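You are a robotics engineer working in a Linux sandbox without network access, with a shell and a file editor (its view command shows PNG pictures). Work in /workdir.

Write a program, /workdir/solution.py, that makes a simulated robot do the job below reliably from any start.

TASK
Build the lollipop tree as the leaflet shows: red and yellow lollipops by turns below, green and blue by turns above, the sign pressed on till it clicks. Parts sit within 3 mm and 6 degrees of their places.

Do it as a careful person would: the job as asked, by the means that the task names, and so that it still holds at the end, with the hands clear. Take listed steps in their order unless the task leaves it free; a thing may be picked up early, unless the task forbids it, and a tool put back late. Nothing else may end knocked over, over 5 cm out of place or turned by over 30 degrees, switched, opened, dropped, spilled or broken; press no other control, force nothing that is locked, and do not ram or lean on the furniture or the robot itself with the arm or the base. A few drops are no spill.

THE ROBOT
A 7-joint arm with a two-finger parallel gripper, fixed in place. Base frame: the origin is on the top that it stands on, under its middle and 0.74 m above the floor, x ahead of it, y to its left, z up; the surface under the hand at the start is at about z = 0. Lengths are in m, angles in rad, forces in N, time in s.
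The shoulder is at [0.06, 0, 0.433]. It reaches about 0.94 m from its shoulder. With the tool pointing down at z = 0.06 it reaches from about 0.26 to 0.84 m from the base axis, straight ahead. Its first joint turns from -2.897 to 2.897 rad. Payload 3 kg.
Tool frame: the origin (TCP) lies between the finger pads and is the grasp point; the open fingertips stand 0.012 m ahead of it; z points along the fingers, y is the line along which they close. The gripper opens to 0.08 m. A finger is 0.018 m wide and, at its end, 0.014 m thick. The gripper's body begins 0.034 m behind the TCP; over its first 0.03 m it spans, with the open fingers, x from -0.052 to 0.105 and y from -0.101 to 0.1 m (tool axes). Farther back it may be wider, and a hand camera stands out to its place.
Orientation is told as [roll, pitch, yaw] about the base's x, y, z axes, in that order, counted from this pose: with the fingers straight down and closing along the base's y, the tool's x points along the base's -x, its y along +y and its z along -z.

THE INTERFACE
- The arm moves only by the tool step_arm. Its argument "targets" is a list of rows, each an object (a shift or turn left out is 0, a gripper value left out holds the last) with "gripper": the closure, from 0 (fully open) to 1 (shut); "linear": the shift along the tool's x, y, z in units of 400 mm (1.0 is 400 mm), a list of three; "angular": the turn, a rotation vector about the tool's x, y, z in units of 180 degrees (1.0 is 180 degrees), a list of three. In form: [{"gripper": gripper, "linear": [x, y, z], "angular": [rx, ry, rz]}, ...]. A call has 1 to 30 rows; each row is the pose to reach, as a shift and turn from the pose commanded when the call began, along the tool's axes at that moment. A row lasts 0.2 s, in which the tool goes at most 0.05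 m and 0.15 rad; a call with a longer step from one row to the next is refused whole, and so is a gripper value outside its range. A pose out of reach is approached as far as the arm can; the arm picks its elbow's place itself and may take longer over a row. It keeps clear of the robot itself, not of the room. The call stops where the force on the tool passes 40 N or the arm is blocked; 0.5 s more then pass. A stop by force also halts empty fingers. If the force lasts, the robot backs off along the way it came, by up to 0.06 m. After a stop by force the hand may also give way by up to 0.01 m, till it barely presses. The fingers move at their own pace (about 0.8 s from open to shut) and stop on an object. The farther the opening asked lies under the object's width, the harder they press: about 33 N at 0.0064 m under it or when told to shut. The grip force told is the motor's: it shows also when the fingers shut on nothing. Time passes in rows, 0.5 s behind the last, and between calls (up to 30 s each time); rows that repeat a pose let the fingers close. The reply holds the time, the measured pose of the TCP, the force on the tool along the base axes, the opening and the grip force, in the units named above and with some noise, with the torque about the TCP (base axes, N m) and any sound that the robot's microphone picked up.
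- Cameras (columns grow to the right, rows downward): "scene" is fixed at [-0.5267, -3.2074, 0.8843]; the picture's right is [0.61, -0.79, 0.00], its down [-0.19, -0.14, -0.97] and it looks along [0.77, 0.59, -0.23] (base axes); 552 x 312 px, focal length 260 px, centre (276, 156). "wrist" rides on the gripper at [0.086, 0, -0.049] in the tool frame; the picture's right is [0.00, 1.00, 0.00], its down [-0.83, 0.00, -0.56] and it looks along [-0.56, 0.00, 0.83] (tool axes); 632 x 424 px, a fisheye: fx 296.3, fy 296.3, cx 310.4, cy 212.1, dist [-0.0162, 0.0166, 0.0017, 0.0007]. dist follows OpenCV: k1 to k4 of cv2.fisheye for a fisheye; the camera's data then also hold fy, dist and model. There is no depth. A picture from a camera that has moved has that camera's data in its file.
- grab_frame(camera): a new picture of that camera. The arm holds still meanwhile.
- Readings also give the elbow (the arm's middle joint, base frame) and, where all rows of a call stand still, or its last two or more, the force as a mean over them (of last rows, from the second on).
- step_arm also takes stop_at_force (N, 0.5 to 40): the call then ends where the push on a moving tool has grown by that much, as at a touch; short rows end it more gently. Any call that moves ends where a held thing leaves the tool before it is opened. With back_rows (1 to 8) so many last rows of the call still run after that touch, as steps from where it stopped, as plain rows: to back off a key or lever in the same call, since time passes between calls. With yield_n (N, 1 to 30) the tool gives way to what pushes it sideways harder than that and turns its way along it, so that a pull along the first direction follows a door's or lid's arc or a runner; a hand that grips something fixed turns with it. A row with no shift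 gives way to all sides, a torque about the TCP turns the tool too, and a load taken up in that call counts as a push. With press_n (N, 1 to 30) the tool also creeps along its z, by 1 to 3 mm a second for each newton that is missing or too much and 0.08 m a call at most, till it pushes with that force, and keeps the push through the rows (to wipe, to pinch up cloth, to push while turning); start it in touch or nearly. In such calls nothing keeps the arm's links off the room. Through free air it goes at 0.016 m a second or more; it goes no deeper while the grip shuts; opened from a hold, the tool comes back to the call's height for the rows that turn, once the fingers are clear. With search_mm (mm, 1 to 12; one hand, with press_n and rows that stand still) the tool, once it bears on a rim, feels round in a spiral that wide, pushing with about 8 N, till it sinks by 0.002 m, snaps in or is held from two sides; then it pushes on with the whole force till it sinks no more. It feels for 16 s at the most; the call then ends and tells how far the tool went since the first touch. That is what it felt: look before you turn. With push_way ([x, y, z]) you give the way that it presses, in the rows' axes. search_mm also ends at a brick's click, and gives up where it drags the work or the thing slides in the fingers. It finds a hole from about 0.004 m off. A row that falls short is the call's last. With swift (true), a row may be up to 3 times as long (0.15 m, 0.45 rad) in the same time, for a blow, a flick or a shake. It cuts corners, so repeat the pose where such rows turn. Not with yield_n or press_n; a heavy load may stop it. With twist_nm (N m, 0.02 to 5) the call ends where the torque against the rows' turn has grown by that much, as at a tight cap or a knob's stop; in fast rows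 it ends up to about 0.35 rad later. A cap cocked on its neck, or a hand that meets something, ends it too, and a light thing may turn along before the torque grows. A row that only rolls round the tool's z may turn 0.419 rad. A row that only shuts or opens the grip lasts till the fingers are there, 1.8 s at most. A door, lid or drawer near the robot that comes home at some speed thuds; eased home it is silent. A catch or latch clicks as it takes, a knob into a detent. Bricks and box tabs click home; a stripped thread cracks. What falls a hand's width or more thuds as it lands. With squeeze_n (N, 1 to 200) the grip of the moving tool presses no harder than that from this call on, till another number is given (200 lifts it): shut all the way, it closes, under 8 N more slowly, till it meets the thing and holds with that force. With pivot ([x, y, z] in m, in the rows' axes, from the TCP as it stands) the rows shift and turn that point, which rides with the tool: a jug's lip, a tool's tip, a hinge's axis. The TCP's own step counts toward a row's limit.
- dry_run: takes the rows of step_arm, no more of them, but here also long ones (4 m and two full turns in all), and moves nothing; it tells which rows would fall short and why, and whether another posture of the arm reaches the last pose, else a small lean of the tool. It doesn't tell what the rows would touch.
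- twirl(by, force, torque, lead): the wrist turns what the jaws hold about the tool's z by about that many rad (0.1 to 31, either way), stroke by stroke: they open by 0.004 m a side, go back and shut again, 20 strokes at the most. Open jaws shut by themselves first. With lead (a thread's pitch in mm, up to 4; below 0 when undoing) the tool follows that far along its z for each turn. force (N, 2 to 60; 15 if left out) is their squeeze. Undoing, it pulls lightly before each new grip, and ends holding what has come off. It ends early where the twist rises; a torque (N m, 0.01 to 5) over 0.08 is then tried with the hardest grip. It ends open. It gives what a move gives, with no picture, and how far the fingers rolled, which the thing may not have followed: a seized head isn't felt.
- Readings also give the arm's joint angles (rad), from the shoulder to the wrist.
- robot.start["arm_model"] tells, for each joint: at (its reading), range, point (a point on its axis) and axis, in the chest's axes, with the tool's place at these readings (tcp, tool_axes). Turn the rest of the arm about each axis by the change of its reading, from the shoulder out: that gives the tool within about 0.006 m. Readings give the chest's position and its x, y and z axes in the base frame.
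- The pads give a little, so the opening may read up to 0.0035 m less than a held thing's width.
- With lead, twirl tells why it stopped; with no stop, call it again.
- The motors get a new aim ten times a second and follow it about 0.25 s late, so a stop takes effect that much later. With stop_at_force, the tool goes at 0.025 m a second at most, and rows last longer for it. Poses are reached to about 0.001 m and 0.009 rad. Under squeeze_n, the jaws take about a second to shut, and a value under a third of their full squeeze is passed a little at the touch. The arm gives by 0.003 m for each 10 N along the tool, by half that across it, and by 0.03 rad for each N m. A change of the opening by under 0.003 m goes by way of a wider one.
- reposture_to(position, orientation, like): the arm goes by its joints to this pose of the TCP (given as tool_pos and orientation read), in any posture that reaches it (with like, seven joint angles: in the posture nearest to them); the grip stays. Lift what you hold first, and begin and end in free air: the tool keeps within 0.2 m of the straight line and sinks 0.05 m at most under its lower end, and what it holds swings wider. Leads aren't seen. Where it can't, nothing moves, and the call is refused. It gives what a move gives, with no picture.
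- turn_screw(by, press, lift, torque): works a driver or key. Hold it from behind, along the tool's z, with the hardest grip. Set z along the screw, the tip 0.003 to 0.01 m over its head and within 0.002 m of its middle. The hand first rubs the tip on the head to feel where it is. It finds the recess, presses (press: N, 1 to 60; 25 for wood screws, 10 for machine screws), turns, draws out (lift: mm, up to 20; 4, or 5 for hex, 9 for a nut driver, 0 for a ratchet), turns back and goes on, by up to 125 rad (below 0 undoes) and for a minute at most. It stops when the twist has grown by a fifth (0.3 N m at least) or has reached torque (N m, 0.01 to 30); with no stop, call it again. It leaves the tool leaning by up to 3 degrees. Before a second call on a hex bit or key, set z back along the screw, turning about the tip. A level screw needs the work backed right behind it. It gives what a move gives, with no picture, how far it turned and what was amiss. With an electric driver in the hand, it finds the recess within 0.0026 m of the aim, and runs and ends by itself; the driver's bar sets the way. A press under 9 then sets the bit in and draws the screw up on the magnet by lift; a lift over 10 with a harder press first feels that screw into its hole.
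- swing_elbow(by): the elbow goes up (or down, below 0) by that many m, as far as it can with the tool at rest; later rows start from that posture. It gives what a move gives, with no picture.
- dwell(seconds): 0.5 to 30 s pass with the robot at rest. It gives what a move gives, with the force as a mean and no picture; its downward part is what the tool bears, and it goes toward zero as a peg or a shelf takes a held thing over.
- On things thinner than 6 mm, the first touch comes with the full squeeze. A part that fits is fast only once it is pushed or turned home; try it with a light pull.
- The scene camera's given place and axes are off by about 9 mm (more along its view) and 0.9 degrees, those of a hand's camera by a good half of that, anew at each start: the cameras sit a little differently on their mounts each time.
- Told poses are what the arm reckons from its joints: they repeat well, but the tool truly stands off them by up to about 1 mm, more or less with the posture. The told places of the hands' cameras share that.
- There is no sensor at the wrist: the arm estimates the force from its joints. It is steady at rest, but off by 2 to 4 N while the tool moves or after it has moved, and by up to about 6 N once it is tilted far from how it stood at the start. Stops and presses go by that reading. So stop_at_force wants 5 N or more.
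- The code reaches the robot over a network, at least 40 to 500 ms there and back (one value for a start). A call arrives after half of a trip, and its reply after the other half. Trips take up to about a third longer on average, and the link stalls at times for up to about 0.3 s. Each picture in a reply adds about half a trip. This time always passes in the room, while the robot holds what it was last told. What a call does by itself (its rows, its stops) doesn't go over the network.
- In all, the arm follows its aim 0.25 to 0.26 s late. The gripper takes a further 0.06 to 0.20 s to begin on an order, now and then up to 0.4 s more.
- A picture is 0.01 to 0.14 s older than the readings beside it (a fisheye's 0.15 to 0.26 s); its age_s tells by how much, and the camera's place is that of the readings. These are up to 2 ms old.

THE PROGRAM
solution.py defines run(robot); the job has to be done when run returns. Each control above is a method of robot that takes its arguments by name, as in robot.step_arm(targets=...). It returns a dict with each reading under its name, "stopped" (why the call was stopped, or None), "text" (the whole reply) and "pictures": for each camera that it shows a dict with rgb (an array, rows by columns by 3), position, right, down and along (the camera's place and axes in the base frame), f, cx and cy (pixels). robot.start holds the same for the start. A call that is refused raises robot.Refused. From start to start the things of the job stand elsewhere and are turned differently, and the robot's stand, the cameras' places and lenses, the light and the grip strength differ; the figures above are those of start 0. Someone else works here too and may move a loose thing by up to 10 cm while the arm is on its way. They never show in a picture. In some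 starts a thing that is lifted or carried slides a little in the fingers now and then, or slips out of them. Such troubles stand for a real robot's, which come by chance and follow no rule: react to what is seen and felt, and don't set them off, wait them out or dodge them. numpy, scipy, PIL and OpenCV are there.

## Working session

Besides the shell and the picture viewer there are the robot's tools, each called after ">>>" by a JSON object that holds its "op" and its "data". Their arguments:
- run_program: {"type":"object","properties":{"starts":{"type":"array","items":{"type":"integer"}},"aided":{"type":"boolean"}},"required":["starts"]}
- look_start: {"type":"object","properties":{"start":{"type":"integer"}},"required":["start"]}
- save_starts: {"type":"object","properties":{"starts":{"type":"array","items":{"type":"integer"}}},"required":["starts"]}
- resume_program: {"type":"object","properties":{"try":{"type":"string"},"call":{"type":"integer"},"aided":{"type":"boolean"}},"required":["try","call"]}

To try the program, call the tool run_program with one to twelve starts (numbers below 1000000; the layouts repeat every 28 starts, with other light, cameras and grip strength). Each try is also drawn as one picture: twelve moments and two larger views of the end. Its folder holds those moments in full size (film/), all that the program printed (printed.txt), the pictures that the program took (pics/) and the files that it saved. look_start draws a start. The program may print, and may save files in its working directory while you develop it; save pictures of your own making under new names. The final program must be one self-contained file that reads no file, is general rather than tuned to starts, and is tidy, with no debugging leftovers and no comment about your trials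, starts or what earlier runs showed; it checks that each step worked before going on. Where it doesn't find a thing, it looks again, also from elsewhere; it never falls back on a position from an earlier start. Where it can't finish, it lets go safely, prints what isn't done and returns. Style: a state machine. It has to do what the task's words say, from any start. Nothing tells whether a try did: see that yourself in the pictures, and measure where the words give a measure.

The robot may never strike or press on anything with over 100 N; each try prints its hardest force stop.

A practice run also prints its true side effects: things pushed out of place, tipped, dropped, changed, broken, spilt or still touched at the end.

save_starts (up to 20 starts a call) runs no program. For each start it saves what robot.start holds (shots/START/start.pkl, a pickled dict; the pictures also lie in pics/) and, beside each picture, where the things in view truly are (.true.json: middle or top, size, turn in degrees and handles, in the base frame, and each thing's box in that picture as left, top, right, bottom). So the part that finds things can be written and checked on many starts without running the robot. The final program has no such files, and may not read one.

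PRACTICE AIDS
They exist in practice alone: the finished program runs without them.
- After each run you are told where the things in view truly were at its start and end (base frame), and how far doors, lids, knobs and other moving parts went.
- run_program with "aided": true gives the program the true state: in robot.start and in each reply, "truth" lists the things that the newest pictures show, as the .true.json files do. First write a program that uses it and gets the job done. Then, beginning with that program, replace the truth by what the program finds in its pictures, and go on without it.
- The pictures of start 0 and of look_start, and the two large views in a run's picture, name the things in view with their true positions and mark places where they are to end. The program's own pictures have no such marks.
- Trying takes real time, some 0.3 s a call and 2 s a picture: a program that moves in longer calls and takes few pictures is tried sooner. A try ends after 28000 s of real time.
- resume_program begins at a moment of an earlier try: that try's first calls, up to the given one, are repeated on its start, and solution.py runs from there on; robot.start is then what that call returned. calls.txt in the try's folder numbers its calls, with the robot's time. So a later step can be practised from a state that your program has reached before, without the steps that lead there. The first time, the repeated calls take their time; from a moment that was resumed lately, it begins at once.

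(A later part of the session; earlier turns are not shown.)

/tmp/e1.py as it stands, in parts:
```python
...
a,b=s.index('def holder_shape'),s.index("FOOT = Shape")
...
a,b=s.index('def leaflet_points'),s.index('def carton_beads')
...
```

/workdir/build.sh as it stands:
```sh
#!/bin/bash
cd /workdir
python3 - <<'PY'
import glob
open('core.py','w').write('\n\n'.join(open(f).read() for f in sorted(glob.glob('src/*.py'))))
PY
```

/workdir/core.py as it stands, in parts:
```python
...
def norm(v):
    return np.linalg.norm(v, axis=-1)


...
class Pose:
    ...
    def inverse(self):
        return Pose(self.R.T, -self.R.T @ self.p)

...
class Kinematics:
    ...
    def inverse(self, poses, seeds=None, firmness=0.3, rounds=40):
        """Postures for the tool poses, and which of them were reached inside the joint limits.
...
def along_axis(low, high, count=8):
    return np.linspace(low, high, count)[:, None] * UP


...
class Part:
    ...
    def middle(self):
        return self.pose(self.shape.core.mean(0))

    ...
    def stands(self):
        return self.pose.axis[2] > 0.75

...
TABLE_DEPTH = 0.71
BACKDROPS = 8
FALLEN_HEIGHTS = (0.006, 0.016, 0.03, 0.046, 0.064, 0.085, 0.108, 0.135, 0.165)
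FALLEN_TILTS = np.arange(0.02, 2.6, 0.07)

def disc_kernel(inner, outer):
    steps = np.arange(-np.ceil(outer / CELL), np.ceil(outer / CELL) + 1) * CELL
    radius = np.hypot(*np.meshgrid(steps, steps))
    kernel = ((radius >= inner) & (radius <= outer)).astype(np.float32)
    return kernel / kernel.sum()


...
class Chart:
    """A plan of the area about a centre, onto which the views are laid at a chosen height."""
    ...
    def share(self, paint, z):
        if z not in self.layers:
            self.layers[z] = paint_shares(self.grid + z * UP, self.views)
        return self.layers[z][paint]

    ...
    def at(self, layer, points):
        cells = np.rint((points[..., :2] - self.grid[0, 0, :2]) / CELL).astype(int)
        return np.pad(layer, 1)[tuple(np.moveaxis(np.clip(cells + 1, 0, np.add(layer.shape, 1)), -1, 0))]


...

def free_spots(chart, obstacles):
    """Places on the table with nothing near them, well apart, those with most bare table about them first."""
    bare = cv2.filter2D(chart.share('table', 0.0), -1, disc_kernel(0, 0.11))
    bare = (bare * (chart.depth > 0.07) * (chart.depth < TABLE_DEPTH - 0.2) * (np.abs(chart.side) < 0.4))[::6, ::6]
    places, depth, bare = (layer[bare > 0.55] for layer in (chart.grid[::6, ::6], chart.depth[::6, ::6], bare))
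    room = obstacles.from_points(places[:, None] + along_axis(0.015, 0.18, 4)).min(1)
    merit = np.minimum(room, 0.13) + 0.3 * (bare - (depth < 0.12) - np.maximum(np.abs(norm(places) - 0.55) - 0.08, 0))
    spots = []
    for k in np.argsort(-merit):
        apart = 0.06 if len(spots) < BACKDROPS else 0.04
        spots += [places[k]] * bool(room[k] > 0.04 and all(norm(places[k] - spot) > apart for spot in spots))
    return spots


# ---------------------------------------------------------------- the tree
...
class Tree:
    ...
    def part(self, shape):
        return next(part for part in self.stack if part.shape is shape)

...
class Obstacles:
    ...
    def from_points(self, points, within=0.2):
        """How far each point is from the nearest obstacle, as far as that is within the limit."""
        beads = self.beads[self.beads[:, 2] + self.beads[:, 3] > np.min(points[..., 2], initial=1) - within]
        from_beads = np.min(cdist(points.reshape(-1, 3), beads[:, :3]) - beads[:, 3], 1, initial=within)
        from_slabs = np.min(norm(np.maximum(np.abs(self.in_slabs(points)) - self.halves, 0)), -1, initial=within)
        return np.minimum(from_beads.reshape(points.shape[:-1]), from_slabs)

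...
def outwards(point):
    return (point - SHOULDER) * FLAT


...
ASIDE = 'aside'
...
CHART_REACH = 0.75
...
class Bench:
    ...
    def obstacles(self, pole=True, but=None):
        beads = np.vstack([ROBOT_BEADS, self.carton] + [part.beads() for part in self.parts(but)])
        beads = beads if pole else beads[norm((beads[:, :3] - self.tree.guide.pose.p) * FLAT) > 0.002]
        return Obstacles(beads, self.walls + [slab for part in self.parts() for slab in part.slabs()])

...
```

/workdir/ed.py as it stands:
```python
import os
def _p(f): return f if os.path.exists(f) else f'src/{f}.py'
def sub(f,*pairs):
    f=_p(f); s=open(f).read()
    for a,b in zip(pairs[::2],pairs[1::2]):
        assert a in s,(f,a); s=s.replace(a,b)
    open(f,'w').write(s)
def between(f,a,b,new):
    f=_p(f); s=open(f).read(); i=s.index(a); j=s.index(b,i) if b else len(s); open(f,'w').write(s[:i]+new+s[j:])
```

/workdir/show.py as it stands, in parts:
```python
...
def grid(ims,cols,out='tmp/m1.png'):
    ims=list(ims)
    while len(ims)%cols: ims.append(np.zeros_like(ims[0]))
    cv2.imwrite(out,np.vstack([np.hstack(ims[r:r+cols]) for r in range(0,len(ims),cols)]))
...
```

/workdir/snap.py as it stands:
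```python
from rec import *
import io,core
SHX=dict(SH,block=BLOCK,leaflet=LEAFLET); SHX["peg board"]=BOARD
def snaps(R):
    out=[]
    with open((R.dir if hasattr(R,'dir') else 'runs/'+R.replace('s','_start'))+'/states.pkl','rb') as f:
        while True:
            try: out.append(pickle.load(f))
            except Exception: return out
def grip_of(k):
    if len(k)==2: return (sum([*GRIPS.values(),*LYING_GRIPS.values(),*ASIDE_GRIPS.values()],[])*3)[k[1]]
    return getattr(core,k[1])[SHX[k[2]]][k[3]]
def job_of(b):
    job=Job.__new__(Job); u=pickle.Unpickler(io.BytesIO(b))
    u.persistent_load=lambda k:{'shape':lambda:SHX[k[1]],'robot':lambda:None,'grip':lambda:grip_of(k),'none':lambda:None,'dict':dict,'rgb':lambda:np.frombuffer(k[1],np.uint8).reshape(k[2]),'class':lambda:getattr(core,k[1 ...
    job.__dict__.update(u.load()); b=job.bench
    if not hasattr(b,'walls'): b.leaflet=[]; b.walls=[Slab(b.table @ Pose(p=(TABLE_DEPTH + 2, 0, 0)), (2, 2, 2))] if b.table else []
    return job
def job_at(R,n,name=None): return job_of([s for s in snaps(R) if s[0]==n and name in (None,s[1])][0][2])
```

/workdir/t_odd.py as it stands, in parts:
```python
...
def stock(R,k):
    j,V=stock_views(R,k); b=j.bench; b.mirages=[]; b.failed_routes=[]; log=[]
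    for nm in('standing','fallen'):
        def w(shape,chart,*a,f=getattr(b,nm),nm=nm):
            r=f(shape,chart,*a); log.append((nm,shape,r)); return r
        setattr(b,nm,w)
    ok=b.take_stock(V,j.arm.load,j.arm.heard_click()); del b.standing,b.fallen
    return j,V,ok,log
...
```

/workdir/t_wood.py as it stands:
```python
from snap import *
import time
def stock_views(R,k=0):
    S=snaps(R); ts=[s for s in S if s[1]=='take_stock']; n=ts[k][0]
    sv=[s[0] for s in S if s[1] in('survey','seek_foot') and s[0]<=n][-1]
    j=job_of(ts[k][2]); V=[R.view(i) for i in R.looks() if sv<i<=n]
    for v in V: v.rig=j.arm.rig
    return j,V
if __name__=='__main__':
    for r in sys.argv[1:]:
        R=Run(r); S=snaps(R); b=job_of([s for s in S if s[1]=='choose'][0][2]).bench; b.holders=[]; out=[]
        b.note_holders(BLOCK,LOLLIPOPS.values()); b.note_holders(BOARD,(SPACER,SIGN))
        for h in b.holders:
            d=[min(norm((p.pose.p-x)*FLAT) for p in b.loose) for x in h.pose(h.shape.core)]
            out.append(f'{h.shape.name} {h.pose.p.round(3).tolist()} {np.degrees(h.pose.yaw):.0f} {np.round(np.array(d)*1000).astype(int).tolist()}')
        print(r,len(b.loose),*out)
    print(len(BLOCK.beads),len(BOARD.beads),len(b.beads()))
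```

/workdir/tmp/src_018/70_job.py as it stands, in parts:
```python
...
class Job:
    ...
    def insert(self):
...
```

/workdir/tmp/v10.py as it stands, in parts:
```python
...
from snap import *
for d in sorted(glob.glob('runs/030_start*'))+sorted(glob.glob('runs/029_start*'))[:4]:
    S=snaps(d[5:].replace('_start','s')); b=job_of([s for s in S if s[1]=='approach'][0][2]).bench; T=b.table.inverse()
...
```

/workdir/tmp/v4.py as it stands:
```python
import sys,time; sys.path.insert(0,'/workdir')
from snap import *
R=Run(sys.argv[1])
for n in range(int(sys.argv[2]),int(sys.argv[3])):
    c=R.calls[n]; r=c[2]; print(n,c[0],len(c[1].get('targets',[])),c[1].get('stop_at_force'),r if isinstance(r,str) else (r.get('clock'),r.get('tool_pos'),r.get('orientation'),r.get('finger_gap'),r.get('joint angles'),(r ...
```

```bash
cd /workdir; python3 - <<'E'
from ed import *
between('40_find','def free_spots',None,'''def free_spots(chart, obstacles):
    """Places on the table with nothing near them, well apart. Those come first that have most bare table about
    them, and from which a dropped part would not roll off the table or out of the hand's reach."""
    bare = cv2.filter2D(chart.share('table', 0.0), -1, disc_kernel(0, 0.11))
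    bare = (bare * (chart.depth > 0.07) * (chart.depth < TABLE_DEPTH - 0.2) * (np.abs(chart.side) < 0.4))[::6, ::6]
    places, depth, bare = (layer[bare > 0.55] for layer in (chart.grid[::6, ::6], chart.depth[::6, ::6], bare))
    room, reach = obstacles.from_points(places[:, None] + along_axis(0.015, 0.18, 4)).min(1), norm(outwards(places))
    leeway = np.min([depth, reach - PICK_REACH[0], PICK_REACH[1] - reach], 0)
    spots = []
    for k in np.argsort(np.exp(-leeway / 0.07) - np.minimum(room, 0.13) - 0.3 * bare):
        apart = 0.06 if len(spots) < BACKDROPS else 0.04
        spots += [places[k]] * bool(room[k] > 0.04 and all(norm(places[k] - spot) > apart for spot in spots))
    return spots
''')
sub('40_find','BACKDROPS = 8\n','BACKDROPS = 8\nPICK_REACH = 0.13, 0.83\n')
E
./build.sh; cat t_odd.py | head -30
cat > tmp/v11.py <<'E'
import sys,time; sys.path.insert(0,'/workdir')
from t_odd import *
from multiprocessing import Pool
def one(r):
    R=Run(r); j,V,ok,log=stock(R,0); b=j.bench; T=b.table.inverse()
    ch=Chart(V, b.table([0.3, 0, 0]), CHART_REACH, b.table); bare=cv2.filter2D(ch.share('table', 0.0), -1, disc_kernel(0, 0.11))
    f=lambda p:'%d/%d/%d:%d'%(100*T(p)[0],100*T(p)[1],100*norm(outwards(p)),100*ch.at(bare,p[None])[0])
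    return ' '.join([r,str(len(b.spots))]+[f(p) for p in b.spots[:9]])
with Pool(4) as p:
    for l in p.imap(one,[d[5:].replace('_start','s') for d in sorted(glob.glob('runs/030_start*'))+sorted(glob.glob('runs/029_start*'))[:4]]): print(l,flush=True)
E
nproc; time python3 tmp/v11.py
```

```text
from t_wood import *
from t_rep import truth_at,odd
import core
MID={'lollipop':-0.034,'spacer':0.022,'sign':0.039,'tier':0.017}
def centre(p): return p.pose([0,0,next(v for k,v in MID.items() if k in p.shape.name)])
def cases(r):
    R=Run(r); S=snaps(R); seen={}
    for k,s in enumerate([s for s in S if s[1]=='take_stock']):
        n=s[0]; sv=[x[0] for x in S if x[1] in('survey','seek_foot') and x[0]<=n][-1]
        T=[t for t in truth_at(R,sv,n) if odd([t])]; key=tuple(sorted(tuple(np.round(t['centre'],2)) for t in T))
        seen[key]=seen.get(key,0)+1
        if T and seen[key]<=2: yield R,k,n,T
def stock(R,k):
    j,V=stock_views(R,k); b=j.bench; b.mirages=[]; b.failed_routes=[]; log=[]
    for nm in('standing','fallen'):
        def w(shape,chart,*a,f=getattr(b,nm),nm=nm):
            r=f(shape,chart,*a); log.append((nm,shape,r)); return r
        setattr(b,nm,w)
    ok=b.take_stock(V,j.arm.load,j.arm.heard_click()); del b.standing,b.fallen
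    return j,V,ok,log
if __name__=='__main__':
  for r in sys.argv[1:]:
    for R,k,n,T in cases(r):
        j,V,ok,log=stock(R,k); b=j.bench; out=[]; sc={id(p):s for _,_,r_ in log for s,p in r_}; A=[p for p in b.loose if p.astray]
        for t in T:
            d=[norm(centre(p)-t['centre']) for p in b.loose] or [1]; p=b.loose[int(np.argmin(d))] if b.loose else None
            if min(d)<0.03: out.append(f"{odd([t])[0]}:{min(d)*1000:.0f}mm t{np.degrees(np.arccos(p.pose.axis[2])):.0f} s{sc[id(p)]:.2f}"+('' if p.astray else ' STANDING')); A=[a for a in A if a is not p]
            else: out.append(odd([t])[0]+':MISSED')
        low=[f'{p.shape.name[:3]}{np.round(p.pose.p*1000).astype(int).tolist()}s{sc[id(p)]:.2f}' for p in b.loose if not p.astray and sc[id(p)]<.5]
        print(r,k,n,f'v{len(V)}','' if ok else 'NOTREE','load'*bool(j.arm.load),*out,*[f'FALSE {p.shape.name[:3]}{np.round(p.pose.p*1000).astype(int).tolist()}s{sc[id(p)]:.2f}' for p in A],*(['weak']+low if low else []),flush=True)
2
030s100 38 32/11/56:99 34/3/47:90 34/-3/40:88 25/11/57:84 39/11/55:77 32/18/62:82 29/-8/37:75 22/-11/37:70 18/-15/36:71
030s101 54 35/1/47:99 35/-5/41:100 35/8/54:99 29/8/55:93 29/-8/39:88 41/13/59:89 29/-1/46:87 35/-11/34:91 42/8/54:86
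030s106 40 31/-13/59:91 50/19/42:86 24/-16/60:93 46/15/41:70 48/27/36:82 31/10/36:73 19/-20/64:83 34/-6/53:65 50/12/46:62
030s110 48 39/-9/59:91 50/22/41:83 38/2/48:85 48/29/35:85 31/-11/59:80 43/7/46:71 43/-1/54:73 46/36/30:86 46/17/41:67
030s111 33 19/-13/57:80 34/-4/51:67 36/2/45:61 46/38/30:82 46/31/32:63 12/-11/55:89 17/10/33:68 21/-20/65:68 22/12/31:61
030s87 56 37/3/49:98 35/-8/37:99 32/8/55:92 27/-13/35:94 32/-1/45:87 41/-3/42:86 41/10/56:85 25/11/60:84 25/-18/31:90
030s88 51 35/1/47:97 35/-5/40:99 35/8/54:97 29/11/58:91 30/-10/36:91 39/-11/33:87 29/5/52:82 35/15/60:83 24/-13/36:74
030s91 45 36/5/45:96 34/-11/58:98 36/-1/51:93 50/22/44:85 31/10/38:90 41/10/44:83 27/-11/56:83 43/17/41:75 50/17/47:74
030s92 53 37/0/44:93 37/6/50:88 25/-15/33:85 30/6/51:76 32/-5/39:77 25/11/58:74 25/-22/27:90 18/-25/29:80 42/11/55:56
030s96 37 34/-4/49:90 31/10/35:95 34/3/42:89 50/19/44:86 29/-9/51:80 36/-11/56:75 38/12/38:80 46/15/42:72 50/15/46:68
030s97 45 36/-11/57:97 38/-4/52:91 38/3/46:88 38/10/40:85 29/-13/56:83 43/39/32:85 41/-16/63:85 43/-8/58:79 36/15/35:78
030s98 59 37/-6/40:99 37/0/47:96 37/-13/33:99 30/-13/35:94 30/-6/42:83 24/-13/38:81 32/5/53:77 42/5/52:73 42/-15/31:88
029s58 41 32/11/54:99 34/3/46:91 27/16/60:94 32/-5/38:87 39/15/57:84 29/-11/33:90 39/8/50:79 27/6/51:80 24/-13/33:80
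029s62 49 35/12/44:94 28/16/37:94 50/24/45:86 35/5/50:83 35/-11/65:93 36/-2/58:79 21/16/35:86 43/17/45:75 38/2/54:76
029s66 33 37/1/43:99 33/6/49:90 33/-3/40:90 25/13/58:85 40/-5/36:83 42/6/47:75 28/-7/37:75 18/13/61:74 23/-10/38:65
029s67 34 48/19/40:91 43/14/40:81 48/27/36:93 34/12/36:81 29/-11/57:75 26/12/34:81 19/12/32:78 46/34/31:81 43/29/31:73
real	3m5.783s
user	5m48.270s
sys	0m6.076s
```

```bash
cd /workdir; cat src/45_tree.py; grep -c . runs/030_start*/log.txt | head -3; grep -l "lay_down" runs/030_start*/log.txt runs/029_start*/log.txt; head -30 runs/030_start97/log.txt
```

```text
# ---------------------------------------------------------------- the tree

SEATS = {LARGE_TIER: 0.040, SPACER: 0.074, SMALL_TIER: 0.118, SIGN: 0.169}
TIER_PAINTS = {LARGE_TIER: ('red', 'yellow'), SMALL_TIER: ('green', 'blue')}


class Tree:
    """The foot, the parts on its pole from the bottom up, and the paint in each filled socket.
    A socket is a tier's shape and an index."""

    def __init__(self, foot):
        self.stack, self.filled = [foot], {}

    def part(self, shape):
        return next(part for part in self.stack if part.shape is shape)

    @property
    def guide(self):
        """The uppermost wide part, by which the pole is located."""
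        return [part for part in self.stack if part.shape not in (SPACER, SIGN)][-1]

    def unstacked(self):
        return list(SEATS)[len(self.stack) - 1:]

    def seat(self, shape, yaw=0.0):
        return upright(self.guide.pose.p * FLAT + SEATS.get(shape, 0.0) * UP, yaw)

    def lollipop_seat(self, tier, index, level=False):
        pose = self.part(tier).pose
        pose = upright(pose.p * FLAT + SEATS[tier] * UP, pose.yaw) if level else pose
        return pose @ tier.mouths[index] @ Pose(p=(0, 0, STICK_REACH - SOCKET_DEPTH))

    def lollipop(self, socket, paint):
        return Part(LOLLIPOPS[paint], self.lollipop_seat(*socket))

    def parts(self, but=None):
        lollipops = [self.lollipop(*entry) for entry in self.filled.items()]
        return [part for part in self.stack if part is not but] + lollipops

    def bearing_from_sign(self, socket):
        return bearing(self.lollipop_seat(*socket, level=True).axis) - self.part(SIGN).pose.yaw

    def paint_for(self, socket):
        """By turns, and as the leaflet shows from above: reds and greens in line with the sign."""
        tier, index = socket
        first, second = TIER_PAINTS[tier]
        for (other_tier, other), paint in self.filled.items():
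            if other_tier is tier:
                return first if (paint == first) == ((index - other) % 2 == 0) else second
        return first if abs(wrap(self.bearing_from_sign(socket), 2 * tier.period)) < tier.period / 2 else second

    def twist(self, socket):
        """How far the socket's tier, which turns freely, has to be turned to stand as in the leaflet."""
        tier = socket[0]
        due = TIER_PAINTS[tier].index(self.paint_for(socket)) * tier.period
        return wrap(due - self.bearing_from_sign(socket), 2 * tier.period)

    def wanted(self):
        """What may go on next, in the leaflet's order: shapes, each with its socket if it has one.
        Sockets on the robot's side, which leave the arm the least choice, come first."""
        for shape in self.unstacked():
            return [(shape, None)]
        for tier in TIER_PAINTS:
            sockets = [(tier, index) for index in range(len(tier.mouths)) if (tier, index) not in self.filled]
            if sockets:
                sockets.sort(key=lambda socket: norm(self.lollipop_seat(*socket).p))
                return [(LOLLIPOPS[self.paint_for(socket)], socket) for socket in sockets]
        return []

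    def lacking(self):
        """How many parts of each shape are not on the tree yet."""
        counts = {shape: 1 for shape in self.unstacked()}
        for tier, paints in TIER_PAINTS.items():
            for paint in paints:
                counts[LOLLIPOPS[paint]] = len(tier.mouths) // 2 - list(self.filled.values()).count(paint)
        return {shape: count for shape, count in counts.items() if count > 0}

    def measure(self, shape, yaw, views, others):
        """The part of this shape as the views show it at its seat, and its likeness."""
        spread = ON_POLE if shape in TIER_PAINTS else LEVEL
        found, score = best_fit(shape, [self.seat(shape, yaw)], views, others, spread)
        if score < 0.8 and shape.period:
            spun = best_fit(shape, [self.seat(shape, yaw + spin) for spin in shape.spins()], views, others, spread)
            return spun if spun[1] > score + 0.1 else (found, score)
        return found, score

    def shift_to(self, part, pose):
        """Gives one of its parts a new pose and takes the rest along."""
        shift = (pose.p - part.pose.p) * FLAT
        for other in self.stack:
            other.pose = other.pose.shifted(shift)
        part.pose = pose

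    def track(self, part, views):
        """Measures one of its parts anew. Tells whether it is as expected, or None if it is hidden."""
        others = self.parts(but=part)
        if len(paint_samples(part, views, others)) < 2 or support(part, views, others)[1] < 40:
            return None
        found, score = self.measure(part.shape, part.pose.yaw, views, others)
        if score < 0.5:
            return False
        self.shift_to(part, found.pose)
        parts = set(self.parts())
        heads = [other for other in parts if other.shape.paint in TIER_PAINTS.get(part.shape, ())]
        samples = [sample for head in heads for sample in paint_samples(head, views, parts - {head})]
        return len(samples) < 12 or bool(np.mean(samples) > 0.3)

    def take_on(self, shape, yaw, views):
        """Adds the shape to the stack if the views show it at its seat, and tells so."""
        found, score = self.measure(shape, yaw, views, self.stack[1:])
        if score < 0.5 or norm(found.pose.p - self.seat(shape).p) > 0.005:
            return False
        self.stack.append(Part(shape, self.seat(shape, found.pose.yaw)))
        return True

    def fill(self, socket, paint, views):
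        """Notes the lollipop in the socket if the views show it there, and tells so."""
        if painted(self.lollipop(socket, paint), views, self.stack) > 0.45:
            self.filled[socket] = paint
        return self.filled.get(socket) == paint

    def locate(self, chart, clicked):
        """Finds the tree on the chart and reads anew what is on it; tells whether it was found."""
        views = chart.views
        for shape in self.unstacked()[:1]:
            if shape is not SIGN or clicked:
                self.take_on(shape, 0.0, views)
        guide = self.guide
        places = [guide.pose.p, *standing_places(guide.shape, chart, SEATS.get(guide.shape, 0.0))]
        poses = [upright(place, guide.pose.yaw + spin) for place in places for spin in guide.shape.spins()]
        found, score = best_fit(guide.shape, poses, views)
        if score < 0.4:
            return False
        self.shift_to(guide, found.pose)
        self.filled = {}
        for part in self.stack[:0:-1]:
            if part.shape.period:
                others = self.parts(but=part)
                part.pose = self.seat(part.shape, self.measure(part.shape, part.pose.yaw, views, others)[0].pose.yaw)
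            for paint in TIER_PAINTS.get(part.shape, ()):
                for index in range(len(part.shape.mouths)):
                    self.fill((part.shape, index), paint, views)
        return True
runs/030_start100/log.txt:617
runs/030_start101/log.txt:984
runs/030_start106/log.txt:607
runs/030_start101/log.txt
runs/030_start87/log.txt
runs/030_start91/log.txt
runs/030_start92/log.txt
runs/030_start96/log.txt
runs/030_start97/log.txt
runs/029_start62/log.txt
runs/029_start68/log.txt
[0] t=0 seek_foot 
   travel [0.34, 0.34, 0.41, 0.41]
   travel [0.41, 0.41, 0.41, 0.41]
   travel [0.41, 0.41, 0.41, 0.41]
   travel [0.41, 0.41, 0.41, 0.41]
   travel [0.41, 0.41, 0.33, 0.27]
   travel [0.27, 0.33, 0.33, 0.27]
   travel [0.27, 0.33, 0.33, 0.27]
   travel [0.27, 0.33, 0.33, 0.27]
[32] t=39 take_stock 
   fit@32 spacer x1 score 0.57 shift [26.1, -22.2, 0.0] turn [0.0, -0.0, 0.0]
   fit@32 spacer x1 score 0.52 shift [10.1, -12.3, -0.0] turn [-0.0, 0.0, -0.0]
   fit@32 spacer x1 score 0.44 shift [3.3, -14.7, -0.0] turn [-0.0, 0.0, -0.0]
   loose [('small ', [659.9, 96.0, 0.0]), ('large ', [286.9, -3.4, -0.0]), ('spacer', [788.9, 95.5, 12.0]), ('blue l', [761.4, 287.4, 89.0]), ('red lo', [807.7, 273.7, 89.0]), ('blue l', [250.0, 138.2, 89.0]), ('yellow', [715.3, 303.0, 89.0]), ('yellow', [216.2, 197.6, 89.0]), ('yellow', [296.9, 125.0, 89.0]), ('green ', [791.8, 225.4, 89.0]), ('yellow', [745.7, 242.3, 89.0]), ('red lo', [204.6, 148.1, 89.0]), ('red lo', [700.1, 253.6, 89.0]), ('red lo', [263.4, 184.8, 89.0]), ('sign', [858.6, 76.3, 12.0]), ('green ', [310.1, 172.5, 89.0])] foot [458.2, 120.8, 0.0] err [3.6, -1.2, -1.2, -1.4, -6.5, 1.3] stack [0] filled 0 leaflet 1 spots 47 153.5s
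[32] t=39 choose 
   route large tier [286.9, -3.4, -0.0]  ( 5.76 (-0.35 0.0) 0.0 0.0) 0.84 [-0.06  0.06  0.01  2.9   0.3   0.52  0.16] 12.6s
[32] t=39 approach large tier
   travel [0.27, 0.33, 0.33, 0.16]
   fit@38 large tier x1 score 0.97 shift [0.3, -0.5, -0.0] turn [0.1, -0.0, -0.1]
   fit@40 large tier x1 score 0.97 shift [-0.2, -0.1, 0.1] turn [-0.0, -0.1, 0.0]
   fit@42 large tier x1 score 0.96 shift [0.1, -0.0, 0.2] turn [0.0, 0.0, -0.0]
[42] t=86 grasp large tier
[45] t=91 gauge large tier
   fit@46 held large tier x1 score 0.92 shift [-0.2, -0.1, -0.6] turn [-0.2, -0.0, -0.0]
   has_moved False
   fit@46 held large tier x1 score 0.90 shift [-0.2, -0.1, -0.5] turn [-0.0, 0.0, -0.0]
   fit@46 held large tier x1 score 0.92 shift [-0.0, -0.0, -0.0] turn [-0.2, -0.0, 0.0]
   gauged [-0.2, -0.2, -0.6]
[46] t=91 carry large tier
   travel [0.16, 0.27, 0.26, 0.26]
```

```bash
cd /workdir; cat > tmp/v12.py <<'E'
import sys,time; sys.path.insert(0,'/workdir')
from snap import *
for d in sorted(glob.glob('runs/030_start*'))+sorted(glob.glob('runs/029_start*'))+sorted(glob.glob('runs/028_start*')):
    try: S=snaps(d[5:].replace('_start','s'))
    except Exception as e: continue
    for s in S:
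        if s[1]=='approach':
            try: j=job_of(s[2])
            except Exception as e: break
            if j.socket==ASIDE or j.part.astray: print(d[5:],s[0],j.part.shape.name,'stands' if j.part.stands() else 'lies','astray'*j.part.astray,j.socket if j.socket==ASIDE else 'home',np.round(j.part.middle()*100))
E
python3 tmp/v12.py
```

```text
030_start101 192 yellow lollipop stands  aside [ 67. -48.   9.]
030_start101 239 yellow lollipop stands  aside [ 67. -48.   9.]
030_start101 286 red lollipop stands  aside [ 63. -46.   9.]
030_start101 332 red lollipop stands  aside [ 63. -46.   9.]
030_start101 388 yellow lollipop stands  aside [ 67. -48.   9.]
030_start101 443 blue lollipop stands  aside [ 65. -42.   9.]
030_start101 500 red lollipop lies astray aside [ 69. -46.   5.]
030_start101 557 red lollipop lies astray home [ 37. -22.   2.]
030_start101 586 red lollipop lies astray home [ 46. -30.   2.]
030_start101 631 red lollipop lies astray home [ 33. -34.   2.]
030_start101 696 red lollipop lies astray home [ 46. -31.   2.]
030_start101 724 yellow lollipop lies astray home [47.  3.  2.]
030_start101 774 yellow lollipop lies astray home [47.  4.  2.]
030_start101 839 yellow lollipop lies astray aside [ 45. -19.   2.]
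030_start101 894 yellow lollipop lies astray home [49.  7.  2.]
030_start101 1092 blue lollipop lies astray home [ 31. -23.   2.]
030_start106 111 sign stands astray home [91. -5.  6.]
030_start87 387 blue lollipop stands  aside [20. -7.  9.]
030_start87 434 green lollipop stands  aside [24. -1.  9.]
030_start87 524 green lollipop lies astray home [47.  8.  2.]
030_start87 559 blue lollipop lies astray aside [32.  7.  2.]
030_start87 567 blue lollipop lies astray home [32.  7.  2.]
030_start91 258 yellow lollipop lies astray aside [46. 34.  2.]
030_start91 314 yellow lollipop lies astray home [60. 23.  2.]
030_start92 219 red lollipop lies astray aside [ 55. -43.   5.]
030_start92 341 red lollipop lies astray aside [ 55. -43.   5.]
030_start92 377 red lollipop lies astray aside [ 55. -44.   4.]
030_start92 384 red lollipop lies astray aside [ 55. -44.   4.]
030_start92 395 red lollipop lies astray aside [ 55. -44.   5.]
030_start92 402 red lollipop lies astray aside [ 55. -44.   5.]
030_start92 411 red lollipop lies astray aside [ 55. -44.   5.]
030_start92 449 red lollipop lies astray aside [ 55. -44.   4.]
030_start92 456 red lollipop lies astray aside [ 55. -44.   4.]
030_start92 506 red lollipop lies astray aside [ 55. -44.   5.]
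030_start92 513 red lollipop lies astray aside [ 55. -43.   4.]
030_start92 521 red lollipop lies astray aside [ 55. -44.   5.]
030_start92 557 red lollipop lies astray aside [ 55. -44.   4.]
030_start92 563 red lollipop lies astray aside [ 55. -44.   5.]
030_start92 573 red lollipop lies astray aside [ 55. -44.   4.]
030_start92 611 red lollipop lies astray aside [ 55. -44.   4.]
030_start92 617 red lollipop lies astray aside [ 55. -44.   5.]
030_start92 625 red lollipop lies astray aside [ 55. -44.   5.]
030_start92 662 blue lollipop stands  aside [ 58. -41.   9.]
030_start92 719 red lollipop lies astray home [ 55. -43.   5.]
030_start96 427 red lollipop lies astray aside [46. 28.  2.]
030_start96 485 red lollipop lies astray home [69. -4.  2.]
030_start96 673 blue lollipop stands  aside [18. 23.  9.]
030_start96 777 blue lollipop lies astray home [77. -3.  2.]
030_start97 722 blue lollipop lies astray home [50. 23.  2.]
030_start97 772 yellow lollipop stands  aside [35.  5. 13.]
030_start97 809 green lollipop stands  aside [39.  7. 20.]
030_start97 865 yellow lollipop stands  aside [35.  5. 13.]
030_start97 926 blue lollipop lies astray aside [34.  8.  2.]
030_start97 989 yellow lollipop lies astray home [53. 26.  2.]
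030_start97 1026 blue lollipop lies astray home [62. 13.  2.]
030_start97 1059 green lollipop lies astray home [68.  2.  2.]
029_start62 348 blue lollipop stands  aside [50. 67.  9.]
029_start62 434 blue lollipop lies astray home [33. 23.  2.]
029_start68 507 red lollipop lies astray home [33. 23.  2.]
029_start68 555 red lollipop lies astray home [38. 25.  2.]
029_start68 801 blue lollipop stands  aside [18. 23.  9.]
029_start68 897 blue lollipop lies astray home [64. -3.  2.]
029_start68 905 blue lollipop lies astray aside [64. -3.  0.]
029_start68 949 blue lollipop lies astray home [64. -3.  2.]
029_start68 956 blue lollipop lies astray aside [64. -3.  0.]
029_start68 965 blue lollipop lies astray home [64. -3.  2.]
029_start68 972 blue lollipop lies astray aside [64. -3.  0.]
029_start68 981 blue lollipop lies astray home [64. -3.  2.]
029_start68 988 blue lollipop lies astray aside [64. -3.  0.]
029_start68 1033 blue lollipop lies astray home [64. -3.  2.]
029_start68 1040 blue lollipop lies astray aside [64. -3.  0.]
029_start68 1048 blue lollipop lies astray home [64. -3.  2.]
029_start68 1056 blue lollipop lies astray aside [64. -3.  0.]
029_start68 1064 blue lollipop lies astray home [64. -2.  2.]
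029_start68 1072 blue lollipop lies astray aside [64. -3.  0.]
029_start68 1080 blue lollipop lies astray home [64. -3.  2.]
029_start68 1088 blue lollipop lies astray aside [64. -3.  0.]
029_start68 1096 blue lollipop lies astray home [64. -3.  2.]
029_start68 1104 blue lollipop lies astray aside [64. -3.  0.]
029_start68 1112 blue lollipop lies astray home [64. -2.  2.]
029_start68 1120 blue lollipop lies astray aside [64. -3.  0.]
029_start68 1128 blue lollipop lies astray home [64. -3.  2.]
029_start68 1136 blue lollipop lies astray aside [64. -3.  0.]
029_start68 1144 blue lollipop lies astray home [64. -3.  2.]
029_start68 1152 blue lollipop lies astray home [64. -3.  1.]
028_start40 549 blue lollipop stands  aside [18. 23.  9.]
028_start40 639 blue lollipop lies astray home [64. -4.  2.]
028_start52 661 green lollipop stands  aside [37. 22.  9.]
028_start52 716 green lollipop lies astray aside [66. -8.  2.]
028_start59 379 blue lollipop stands  aside [20. -7.  9.]
028_start59 426 green lollipop stands  aside [24. -1.  9.]
028_start59 518 blue lollipop lies astray home [32.  7.  2.]
028_start59 553 green lollipop lies astray home [46.  7.  2.]
```

```bash
cd /workdir; cat runs/030_start101/printed.txt | head -40; awk '/^\[1[5-9][0-9]\]|^\[[2-4][0-9][0-9]\]/{p=1} /^\[5[0-9][0-9]\]/{p=0} p' runs/030_start101/log.txt | grep -v "fit@\|travel\|loose" | cut -c1-170 | head -90
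```

```text
The red lollipop was not lifted.
The red lollipop has slipped out of the fingers.
The yellow lollipop is not where it was.
The yellow lollipop is not where it was.
The red lollipop is not where it was.
The way to the tree was cut short.
The red lollipop has slipped out of the fingers.
The yellow lollipop was not lifted.
The yellow lollipop has slipped out of the fingers.
The yellow lollipop has slid in the fingers.
The part has left the fingers.
The yellow lollipop has slipped out of the fingers.
The tree is built.
calls 1250 clock 2351.4 real 4121 MB 352
[153] t=274 grasp red lollipop
   SETBACK The red lollipop was not lifted. | 
[156] t=278 recover red lollipop
[156] t=278 survey red lollipop
[158] t=280 search red lollipop
[192] t=320 take_stock red lollipop
[192] t=320 choose red lollipop
   route yellow lollipop [673.7, -483.3, 89.0] aside ( 0.17 (0.3 0.0) 0.0 0.0) 0.49 [-0.77  0.91  0.09  1.31  0.24  0.74 -1.06] 52.4s
[192] t=320 approach yellow lollipop
   SETBACK The yellow lollipop is not where it was. | 
[202] t=366 recover yellow lollipop
[203] t=370 survey yellow lollipop
[205] t=371 search yellow lollipop
[239] t=410 take_stock yellow lollipop
[239] t=410 choose yellow lollipop
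   route yellow lollipop [673.7, -483.3, 89.0] aside ( 0.17 (0.3 0.0) 0.0 0.0) 1.47 [-0.77  0.91  0.09  1.31  0.24  0.75 -1.06] 89.0s
[239] t=410 approach yellow lollipop
   SETBACK The yellow lollipop is not where it was. | 
[249] t=456 recover yellow lollipop
[250] t=460 survey yellow lollipop
[252] t=461 search yellow lollipop
[286] t=501 take_stock yellow lollipop
[286] t=501 choose yellow lollipop
   route red lollipop [631.2, -463.9, 89.0] aside ( 5.06 (0.3 0.0) 0.0 0.0) 0.5 [-0.59  0.74 -0.09  1.64 -0.21  0.52  0.74] 59.3s
[286] t=501 approach red lollipop
   SETBACK The red lollipop is not where it was. | 
[295] t=543 recover red lollipop
[296] t=547 survey red lollipop
[298] t=548 search red lollipop
[332] t=589 take_stock red lollipop
[332] t=589 choose red lollipop
   route red lollipop [632.0, -462.5, 89.0] aside ( 0.35 (0.3 0.0) 0.0 0.0) 0.51 [-0.8   0.78  0.1   1.53  0.3   0.71 -1.3 ] 89.9s
[332] t=589 approach red lollipop
[342] t=635 grasp red lollipop
[345] t=641 lay_down red lollipop
   laid [465.0, -315.0, 16.0][ 0.75 -0.64  0.16] 0.05 21.4s
[352] t=658 survey red lollipop
[354] t=659 search red lollipop
[388] t=700 take_stock red lollipop
[388] t=700 choose red lollipop
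   route yellow lollipop [674.3, -483.6, 89.0] aside ( 4.36 (0.3 0.0) 0.0 0.0) 0.12 [-0.56  0.98 -0.09  1.15 -0.27  0.95  1.47] 67.2s
[388] t=700 approach yellow lollipop
[397] t=744 grasp yellow lollipop
[400] t=750 lay_down yellow lollipop
   laid [489.0, 69.0, 16.0][ 0.99 -0.    0.16] 0.04 20.5s
[407] t=768 survey yellow lollipop
[409] t=769 search yellow lollipop
[443] t=809 take_stock yellow lollipop
[443] t=809 choose yellow lollipop
   route blue lollipop [651.7, -419.4, 89.0] aside ( 1.92 (0.3 0.0) 0.0 0.0) 0.11 [-0.68  1.01  0.04  1.03  0.13  1.36 -2.62] 99.5s
[443] t=809 approach blue lollipop
[453] t=856 grasp blue lollipop
[456] t=862 lay_down blue lollipop
   laid [345.0, -219.0, 16.0][ 0.76 -0.63  0.16] 1.37 23.3s
[464] t=882 survey blue lollipop
[466] t=883 search blue lollipop
```

```bash
cd /workdir; awk '/^\[192\] t=320 approach/{p=1} /^\[203\]/{p=0} p' runs/030_start101/log.txt | cut -c1-200; awk '/^\[286\] t=501 approach/{p=1} /^\[296\]/{p=0} p' runs/030_start101/log.txt | cut -c1-200;  awk '/^\[332\] t=589 approach/{p=1} /^\[345\]/{p=0} p' runs/030_start101/log.txt | cut -c1-200; python3 tmp/v4.py 030s101 192 203; python3 tmp/v4.py 030s101 286 296
```

```text
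[192] t=320 approach yellow lollipop
   travel [0.33, 0.33, 0.33, 0.21]
   fit@198 yellow head x1 score 0.95 shift [-0.2, 0.1, 0.1] turn [0.0, -0.0, 0.0]
   fit@200 yellow head x1 score 0.84 shift [-0.3, 0.2, 0.6] turn [-0.0, 0.0, -0.3]
   fit@202 yellow head x1 score 0.72 shift [-0.1, -0.0, 0.2] turn [0.0, 0.0, -0.1]
   fit@202 yellow head x1 score 0.72 shift [-0.1, -0.0, 0.2] turn [0.0, 0.0, -0.1]
   SETBACK The yellow lollipop is not where it was. | 
[202] t=366 recover yellow lollipop
[286] t=501 approach red lollipop
   travel [0.33, 0.33, 0.33, 0.21]
   fit@291 red head x1 score 0.80 shift [1.5, 1.4, -0.1] turn [-0.0, -0.0, 0.0]
   fit@293 red head x1 score 0.80 shift [-0.5, -0.4, 0.2] turn [0.0, 0.0, 0.3]
   fit@295 red head x1 score 0.80 shift [-0.0, 0.1, 0.1] turn [0.0, -0.0, 0.3]
   fit@295 red head x1 score 0.80 shift [-0.0, 0.1, 0.1] turn [0.0, -0.0, 0.3]
   SETBACK The red lollipop is not where it was. | 
[295] t=543 recover red lollipop
[332] t=589 approach red lollipop
   travel [0.33, 0.33, 0.33, 0.21]
   fit@338 red head x1 score 0.68 shift [-0.7, -1.2, -0.0] turn [0.0, -0.0, 0.0]
   fit@338 red head x1 score 0.68 shift [-0.7, -1.2, -0.0] turn [0.0, -0.0, 0.0]
   fit@340 red head x1 score 0.69 shift [0.2, 0.3, 0.0] turn [0.0, 0.0, 0.2]
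   fit@340 red head x1 score 0.69 shift [0.2, 0.3, 0.0] turn [0.0, 0.0, 0.2]
   fit@342 red head x1 score 0.73 shift [-0.3, -0.2, 0.4] turn [-0.0, 0.0, 0.4]
   fit@342 red head x1 score 0.73 shift [-0.3, -0.2, 0.4] turn [-0.0, 0.0, 0.4]
[342] t=635 grasp red lollipop
192 grab_frame 0 None (None, None, None, None, None, '')
193 reposture_to 0 None (352.9, [0.6301, -0.2693, 0.3341], [0.118, -0.058, -0.817], 0.0801, [-0.4, 0.305, -0.063, 1.948, 0.154, 0.798, 0.251], '')
194 reposture_to 0 None (355.4, [0.6264, -0.446, 0.33], [0.0, -0.3, 0.18], 0.0801, [-0.78, 0.538, 0.087, 1.634, 0.262, 0.798, -1.056], '')
195 reposture_to 0 None (356.8, [0.673, -0.4838, 0.2112], [0.0, -0.3, 0.178], 0.0801, [-0.763, 0.911, 0.084, 1.309, 0.246, 0.749, -1.061], '')
196 step_arm 1 None (358.0, [0.6728, -0.4836, 0.2107], [0.0, -0.3, 0.178], 0.043, [-0.763, 0.911, 0.084, 1.311, 0.246, 0.747, -1.061], '')
197 step_arm 2 12.0 (359.0, [0.6728, -0.4836, 0.2108], [0.0, -0.3, 0.169], 0.043, [-0.761, 0.909, 0.082, 1.312, 0.248, 0.744, -1.052], '')
198 grab_frame 0 None (None, None, None, None, None, '')
199 step_arm 10 12.0 (363.5, [0.6632, -0.4855, 0.1246], [0.0, -0.3, 0.178], 0.043, [-0.777, 1.061, 0.098, 1.276, 0.255, 0.639, -1.107], '')
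200 grab_frame 0 None (None, None, None, None, None, '')
201 step_arm 5 12.0 (366.1, [0.6734, -0.4836, 0.0922], [0.002, -0.299, 0.169], 0.043, [-0.759, 1.161, 0.094, 1.178, 0.25, 0.632, -1.087], '')
202 grab_frame 0 None (None, None, None, None, None, '')
286 grab_frame 0 None (None, None, None, None, None, '')
287 reposture_to 0 None (533.0, [0.6193, -0.4538, 0.3294], [0.003, -0.297, -1.222], 0.0801, [-0.579, 0.51, -0.093, 1.698, -0.173, 0.689, 0.686], '')
288 reposture_to 0 None (534.2, [0.6308, -0.4629, 0.211], [0.004, -0.298, -1.223], 0.0801, [-0.571, 0.744, -0.112, 1.641, -0.171, 0.513, 0.719], '')
289 step_arm 1 None (535.4, [0.6308, -0.4629, 0.2109], [0.004, -0.298, -1.223], 0.043, [-0.571, 0.744, -0.112, 1.641, -0.171, 0.513, 0.717], '')
290 step_arm 2 12.0 (536.3, [0.6311, -0.4643, 0.2105], [-0.005, -0.3, -1.222], 0.043, [-0.565, 0.749, -0.119, 1.634, -0.176, 0.518, 0.723], '')
291 grab_frame 0 None (None, None, None, None, None, '')
292 step_arm 10 12.0 (540.8, [0.6293, -0.4523, 0.124], [0.004, -0.304, -1.225], 0.043, [-0.564, 0.902, -0.113, 1.614, -0.211, 0.38, 0.787], '')
293 grab_frame 0 None (None, None, None, None, None, '')
294 step_arm 5 12.0 (543.3, [0.6318, -0.4632, 0.0904], [-0.003, -0.298, -1.217], 0.043, [-0.579, 1.004, -0.11, 1.522, -0.202, 0.379, 0.77], '')
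295 grab_frame 0 None (None, None, None, None, None, '')
```

```bash
cd /workdir; python3 rec.py 030s101 2 1 - 200 202 295 342; cat src/35_fit.py
```

```text
# ---------------------------------------------------------------- fitting outlines

LEVEL = np.array([0.02, 0.02, 2e-5, 2e-4, 2e-4, 0.3])
STANDING = np.array([0.01, 0.01, 0.0004, 0.002, 0.002, 0.2])
ANYHOW = np.array([0.008, 0.008, 0.008, 0.04, 0.2, 0.2])
LYING = np.array([0.008, 0.008, 2e-5, 2e-4, 0.2, 2e-3])
ON_POLE = np.array([0.005, 0.005, 0.0004, 0.03, 0.03, 0.1])
IN_HAND = np.array([0.0005, 0.0005, 0.0005, 0.04, 0.04, 0.1])
SLID = np.array([0.004, 0.001, 0.004, 0.04, 0.1, 0.1])
SLIDES = np.arange(-0.0045, 0.028, 0.0015)
PIVOTS = np.arange(-8, 9) * 0.08
TWISTS = np.arange(-8, 9) * 0.05
SWINGS = turn([(0.014 * roll, 0.014 * pitch, 0) for roll in range(-30, 31) for pitch in range(-57, 58)])
MOUNT_SPREAD = np.array([0.006] * 3 + [0.012] * 3)
LEAST_EDGE = 5.0


def match(view, part, reach, others=()):
    """Outline points of the part, their normals in the picture, their trust, how much of the outline
    each stands for, and the offsets and strengths of the edges found near them."""
    eye = view.pose.p
    spacing = 2.5 * norm(eye - part.middle()) / view.focal[0]
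    points, tangents, outward, contrast, trust = part.shape.outline(part.pose.inverse()(eye), spacing)
    points = part.pose(points)
    seen = view.shows(points, others)
    points, tangents, outward = points[seen], tangents[seen] @ part.pose.R.T, outward[seen] @ part.pose.R.T
    if not len(points):
        return (points, np.zeros((0, 2))) + (np.zeros(0),) * 4
    pixels = view.project(points)
    along = view.project(points + spacing / 25 * tangents) - pixels
    normals = unit(along)[:, ::-1] * [1, -1]
    normals *= np.sign(np.sum((view.project(points + 1e-4 * outward) - pixels) * normals, 1))[:, None]
    return (points, normals, trust[seen], 10 * norm(along)) + view.edges(pixels, normals, contrast[seen], reach)


def support(part, views, others=(), within=1.2):
    """The share of the part's visible outline that lies on edges, and the length of that outline."""
    found = [match(view, part, 1.5 * within, others)[3:] for view in views]
    lengths, offsets, strengths = (np.concatenate(column) for column in zip(*found))
    merit = (np.abs(offsets) < within) * np.clip(strengths / LEAST_EDGE - 0.5, 0, 1)
    return merit @ lengths / max(lengths.sum(), 1), lengths.sum()


def exposure(part, views, others):
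    """The share of the part's outline that the others do not hide."""
    return support(part, views, others)[1] / max(support(part, views)[1], 1)


def fit(parts, views, spread=LEVEL, reaches=(6, 4, 2, 2), others=(), calibrate=False):
    """Moves the parts until their outlines lie on the edges in the views. `spread` tells how far
    each may shift, and turn about its own axes. With calibrate, the camera's seat is solved too."""
    rig, count = views[0].rig, len(parts)
    priors = [part.pose for part in parts]
    firmness = np.concatenate([np.tile(spread, count), MOUNT_SPREAD if calibrate else np.full(6, 1e-9)]) ** -2.0
    for reach in reaches:
        rows, offsets, weights = [], [], []
        for k, part in enumerate(parts):
            for view in views:
                points, normals, trust, _, offset, strength = match(view, part, reach, others)
                pixels, eye = view.project(points), view.pose
                slope = np.stack([np.sum((view.project(points + 1e-5 * way) - pixels) * normals, 1) / 1e-5
                                  for way in np.eye(3)], 1)
                row = np.zeros((len(points), 6 * count + 6))
                row[:, 6 * k:6 * k + 6] = np.hstack([slope, np.cross(points - part.pose.p, slope) @ part.pose.R])
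                row[:, -6:] = -np.hstack([slope @ eye.R, np.cross(points - eye.p, slope) @ eye.R])
                rows.append(row)
                offsets.append(offset)
                weights.append(trust * np.clip(strength / LEAST_EDGE - 0.7, 0, 2) / 2)
        rows, offsets, weights = np.vstack(rows), np.concatenate(offsets), np.concatenate(weights)
        moves = [np.append(part.pose.p - old.p, turn_of(old.R.T @ part.pose.R)) for old, part in zip(priors, parts)]
        strayed = np.concatenate(moves + [rig.error * calibrate])
        step = np.zeros(len(firmness))
        for scale in np.geomspace(reach, max(reach / 5, 0.4), 6):
            weighted = rows.T * (weights / (1 + ((offsets - rows @ step) / scale) ** 2) ** 1.5)
            step = np.linalg.solve(weighted @ rows + np.diag(firmness), weighted @ offsets - firmness * strayed)
        for part, twist in zip(parts, step.reshape(-1, 6)):
            part.pose = Pose(part.pose.R @ turn(twist[3:]), part.pose.p + twist[:3])
        if calibrate:
            rig.error = rig.error + step[-6:]


def paint_samples(part, views, others=(), mark=None):
    """For each sight of a point of the part's core, or of this mark, whether it shows the right paint."""
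    paint, points = mark[:2] if mark else (part.shape.paint, part.shape.core)
    points, samples = part.pose(points), []
    for view in views:
        shown = view.shows(points, others)
        if mark:
            shown &= ~part.shape.covers(mark[1], part.pose.inverse()(view.pose.p))
        samples.append(view.paint_at(paint, view.project(points))[shown])
    return np.concatenate(samples)


def painted(part, views, others=()):
    samples = paint_samples(part, views, others)
    return samples.sum() / max(len(samples), 1)


def likeness(part, views, others=(), within=1.2):
    """From 0 to 1: how well outline and colour bear out that the part is there. A pale mark, which is
    lost from afar, does not count."""
    share, tried = support(part, views, others, within)
    samples = [paint_samples(part, views, others, mark) for mark in part.shape.marks if mark[0] != 'pale']
    samples += [paint_samples(part, views, others)] * (part.shape.paint != 'white')
    return share * min(tried / 20, 1) * min([seen.mean() for seen in samples if len(seen)] + [0.4]) / 0.4


def evidence(part, views, others=(), within=1.2):
    """Ranks poses of one part: the more of its outline is borne out, and the less isn't, the better."""
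    return (likeness(part, views, others, within) - 0.35) * support(part, views, others, within)[1]


def best_fit(shape, poses, views, others=(), spread=LEVEL, reaches=(8, 5, 3, 2), within=2.0):
    """The part fitted from the most promising of these poses, and its likeness."""
    parts = [Part(shape, pose) for pose in poses]
    for part in parts:
        fit([part], views, spread, reaches[:2], others)
    best = parts[0] if len(parts) == 1 else max(parts, key=lambda part: evidence(part, views, others, 1.5 * within))
    fit([best], views, spread, reaches[2:], others)
    return best, likeness(best, views, others, within)


def lower_end(part):
    return part.pose(part.shape.box[0, 0] * UP)


def print_stays(before, after, head):
    """Whether the white print on the head of a held lollipop is where it was in the earlier picture."""
    x, y = np.rint(before.of_load().project(head)).astype(int)
    whiteness = [cv2.GaussianBlur(rgb.min(2) / (rgb.max(2) + 20), (0, 0), 1)
                 for rgb in np.float32([before.rgb, after.rgb])]
    then, now = (image - cv2.GaussianBlur(image, (0, 0), 3) for image in whiteness)
    scores = cv2.matchTemplate(now[y - 42:y + 42, x - 36:x + 36], then[y - 32:y + 32, x - 28:x + 28],
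                               cv2.TM_CCOEFF_NORMED).max(1)
    return scores.max() > 0.5 and abs(scores.argmax() - 10) <= 2


def has_moved(load, before, after):
    """Whether the load sits otherwise in the fingers than it did in the earlier picture. How far it is from
    the camera shows less clearly than the rest."""
    if load.shape.head is not load.shape:
        return not print_stays(before, after, load.pose.p)
    view = after.of_load()
    found, score = best_fit(load.shape, [load.pose], [view], spread=IN_HAND)
    shift, sight = lower_end(found) - lower_end(load), unit(lower_end(load) - view.pose.p)
    return score < 0.6 or norm(shift - 0.5 * (shift @ sight) * sight) > 0.002


def along_streak(lollipop, view):
    """A held lollipop's pose, swung about its head so that the stick lies on the pale streak in the
    picture and ends with it; and how clearly that streak and its end stand out, from 0 to 1."""
    rgb = view.balanced(0.7)
    paleness = np.clip((rgb.min(2) / (rgb.max(2) + 1) - 0.64) / 0.2, 0, 1)
    eye, ways = view.pose.p, -SWINGS @ lollipop.axis
    shaft = lollipop.p + np.linspace(0.036, STICK_REACH, 14)[:, None, None] * ways
    bare = unit(shaft - eye) @ unit(lollipop.p - eye) < np.cos(0.18)
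    rays = unit(shaft[-1] - eye)
    beside = unit(np.cross(rays, ways))
    onward = np.cross(beside, rays)
    ends = shaft[-1] + onward * STICK_RADIUS * np.abs(np.sum(rays * ways, 1, keepdims=True))
    steps = np.array([0.0004, 0.0008, 0.0014, 0.002, 0.003])[:, None, None] * onward
    on, left, right, within, beyond = (view.sample(paleness, view.project(points)) for points in (
        shaft, shaft - 0.003 * beside, shaft + 0.003 * beside, ends - steps, ends + steps))
    streak = np.sum((on - (left + right) / 2) * bare, 0) / np.maximum(bare.sum(0), 8)
    end = np.mean(within - beyond, 0)
    best = np.argmax(streak + 0.5 * end)
    return Pose(SWINGS[best] @ lollipop.R, lollipop.p), min(streak[best], end[best])


def gauged(load, view, moved):
    """The load as the picture shows it in the fingers, or None if it isn't clearly seen. If it has moved,
    it may have slid down, and turned about the line along which they close or about its own axis."""
    views, shape = [view.of_load()], load.shape
    twists = [upright((0, 0, 0), twist) for twist in TWISTS if moved and shape in TIER_PAINTS]
    slides = [load.pose.shifted(-slide * view.tool.R[2] * [1, 0, 1]) for slide in (SLIDES if moved else [0])]
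    head, _ = best_fit(shape.head, slides + [load.pose @ twist for twist in twists], views,
                       spread=IN_HAND * [1, 1, 1, 0.01, 0.01, 0.01])
    if shape.head is shape:
        hinge = Pose(p=np.clip(head.middle(), -0.007, 0.007))
        pivots = [hinge @ Pose(turn([0, pivot, 0])) @ hinge.inverse() for pivot in (PIVOTS if moved else [0])]
        poses = [pivot @ head.pose for pivot in pivots] + [head.pose @ twist for twist in twists]
        found, score = best_fit(shape, poses, views, spread=IN_HAND)
        if moved:
            found, score = best_fit(shape, [found.pose], views, spread=SLID, reaches=(4, 3, 2, 2, 2))
        return found if score > 0.6 else None
    pose, clearness = along_streak(head.pose, views[0])
    return Part(shape, pose) if clearness > 0.4 else None


def borne_out(found, measures):
    """The measure if one of the others agrees with it, else None. Those of a stick scatter more and are averaged."""
    tolerance, share = (0.0015, 0.0) if found.shape.head is found.shape else (0.0028, 0.4)
    for other in measures:
        if norm(lower_end(found) - lower_end(other)) < tolerance:
            return Part(found.shape, found.pose.towards(other.pose, share))
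    return None
```

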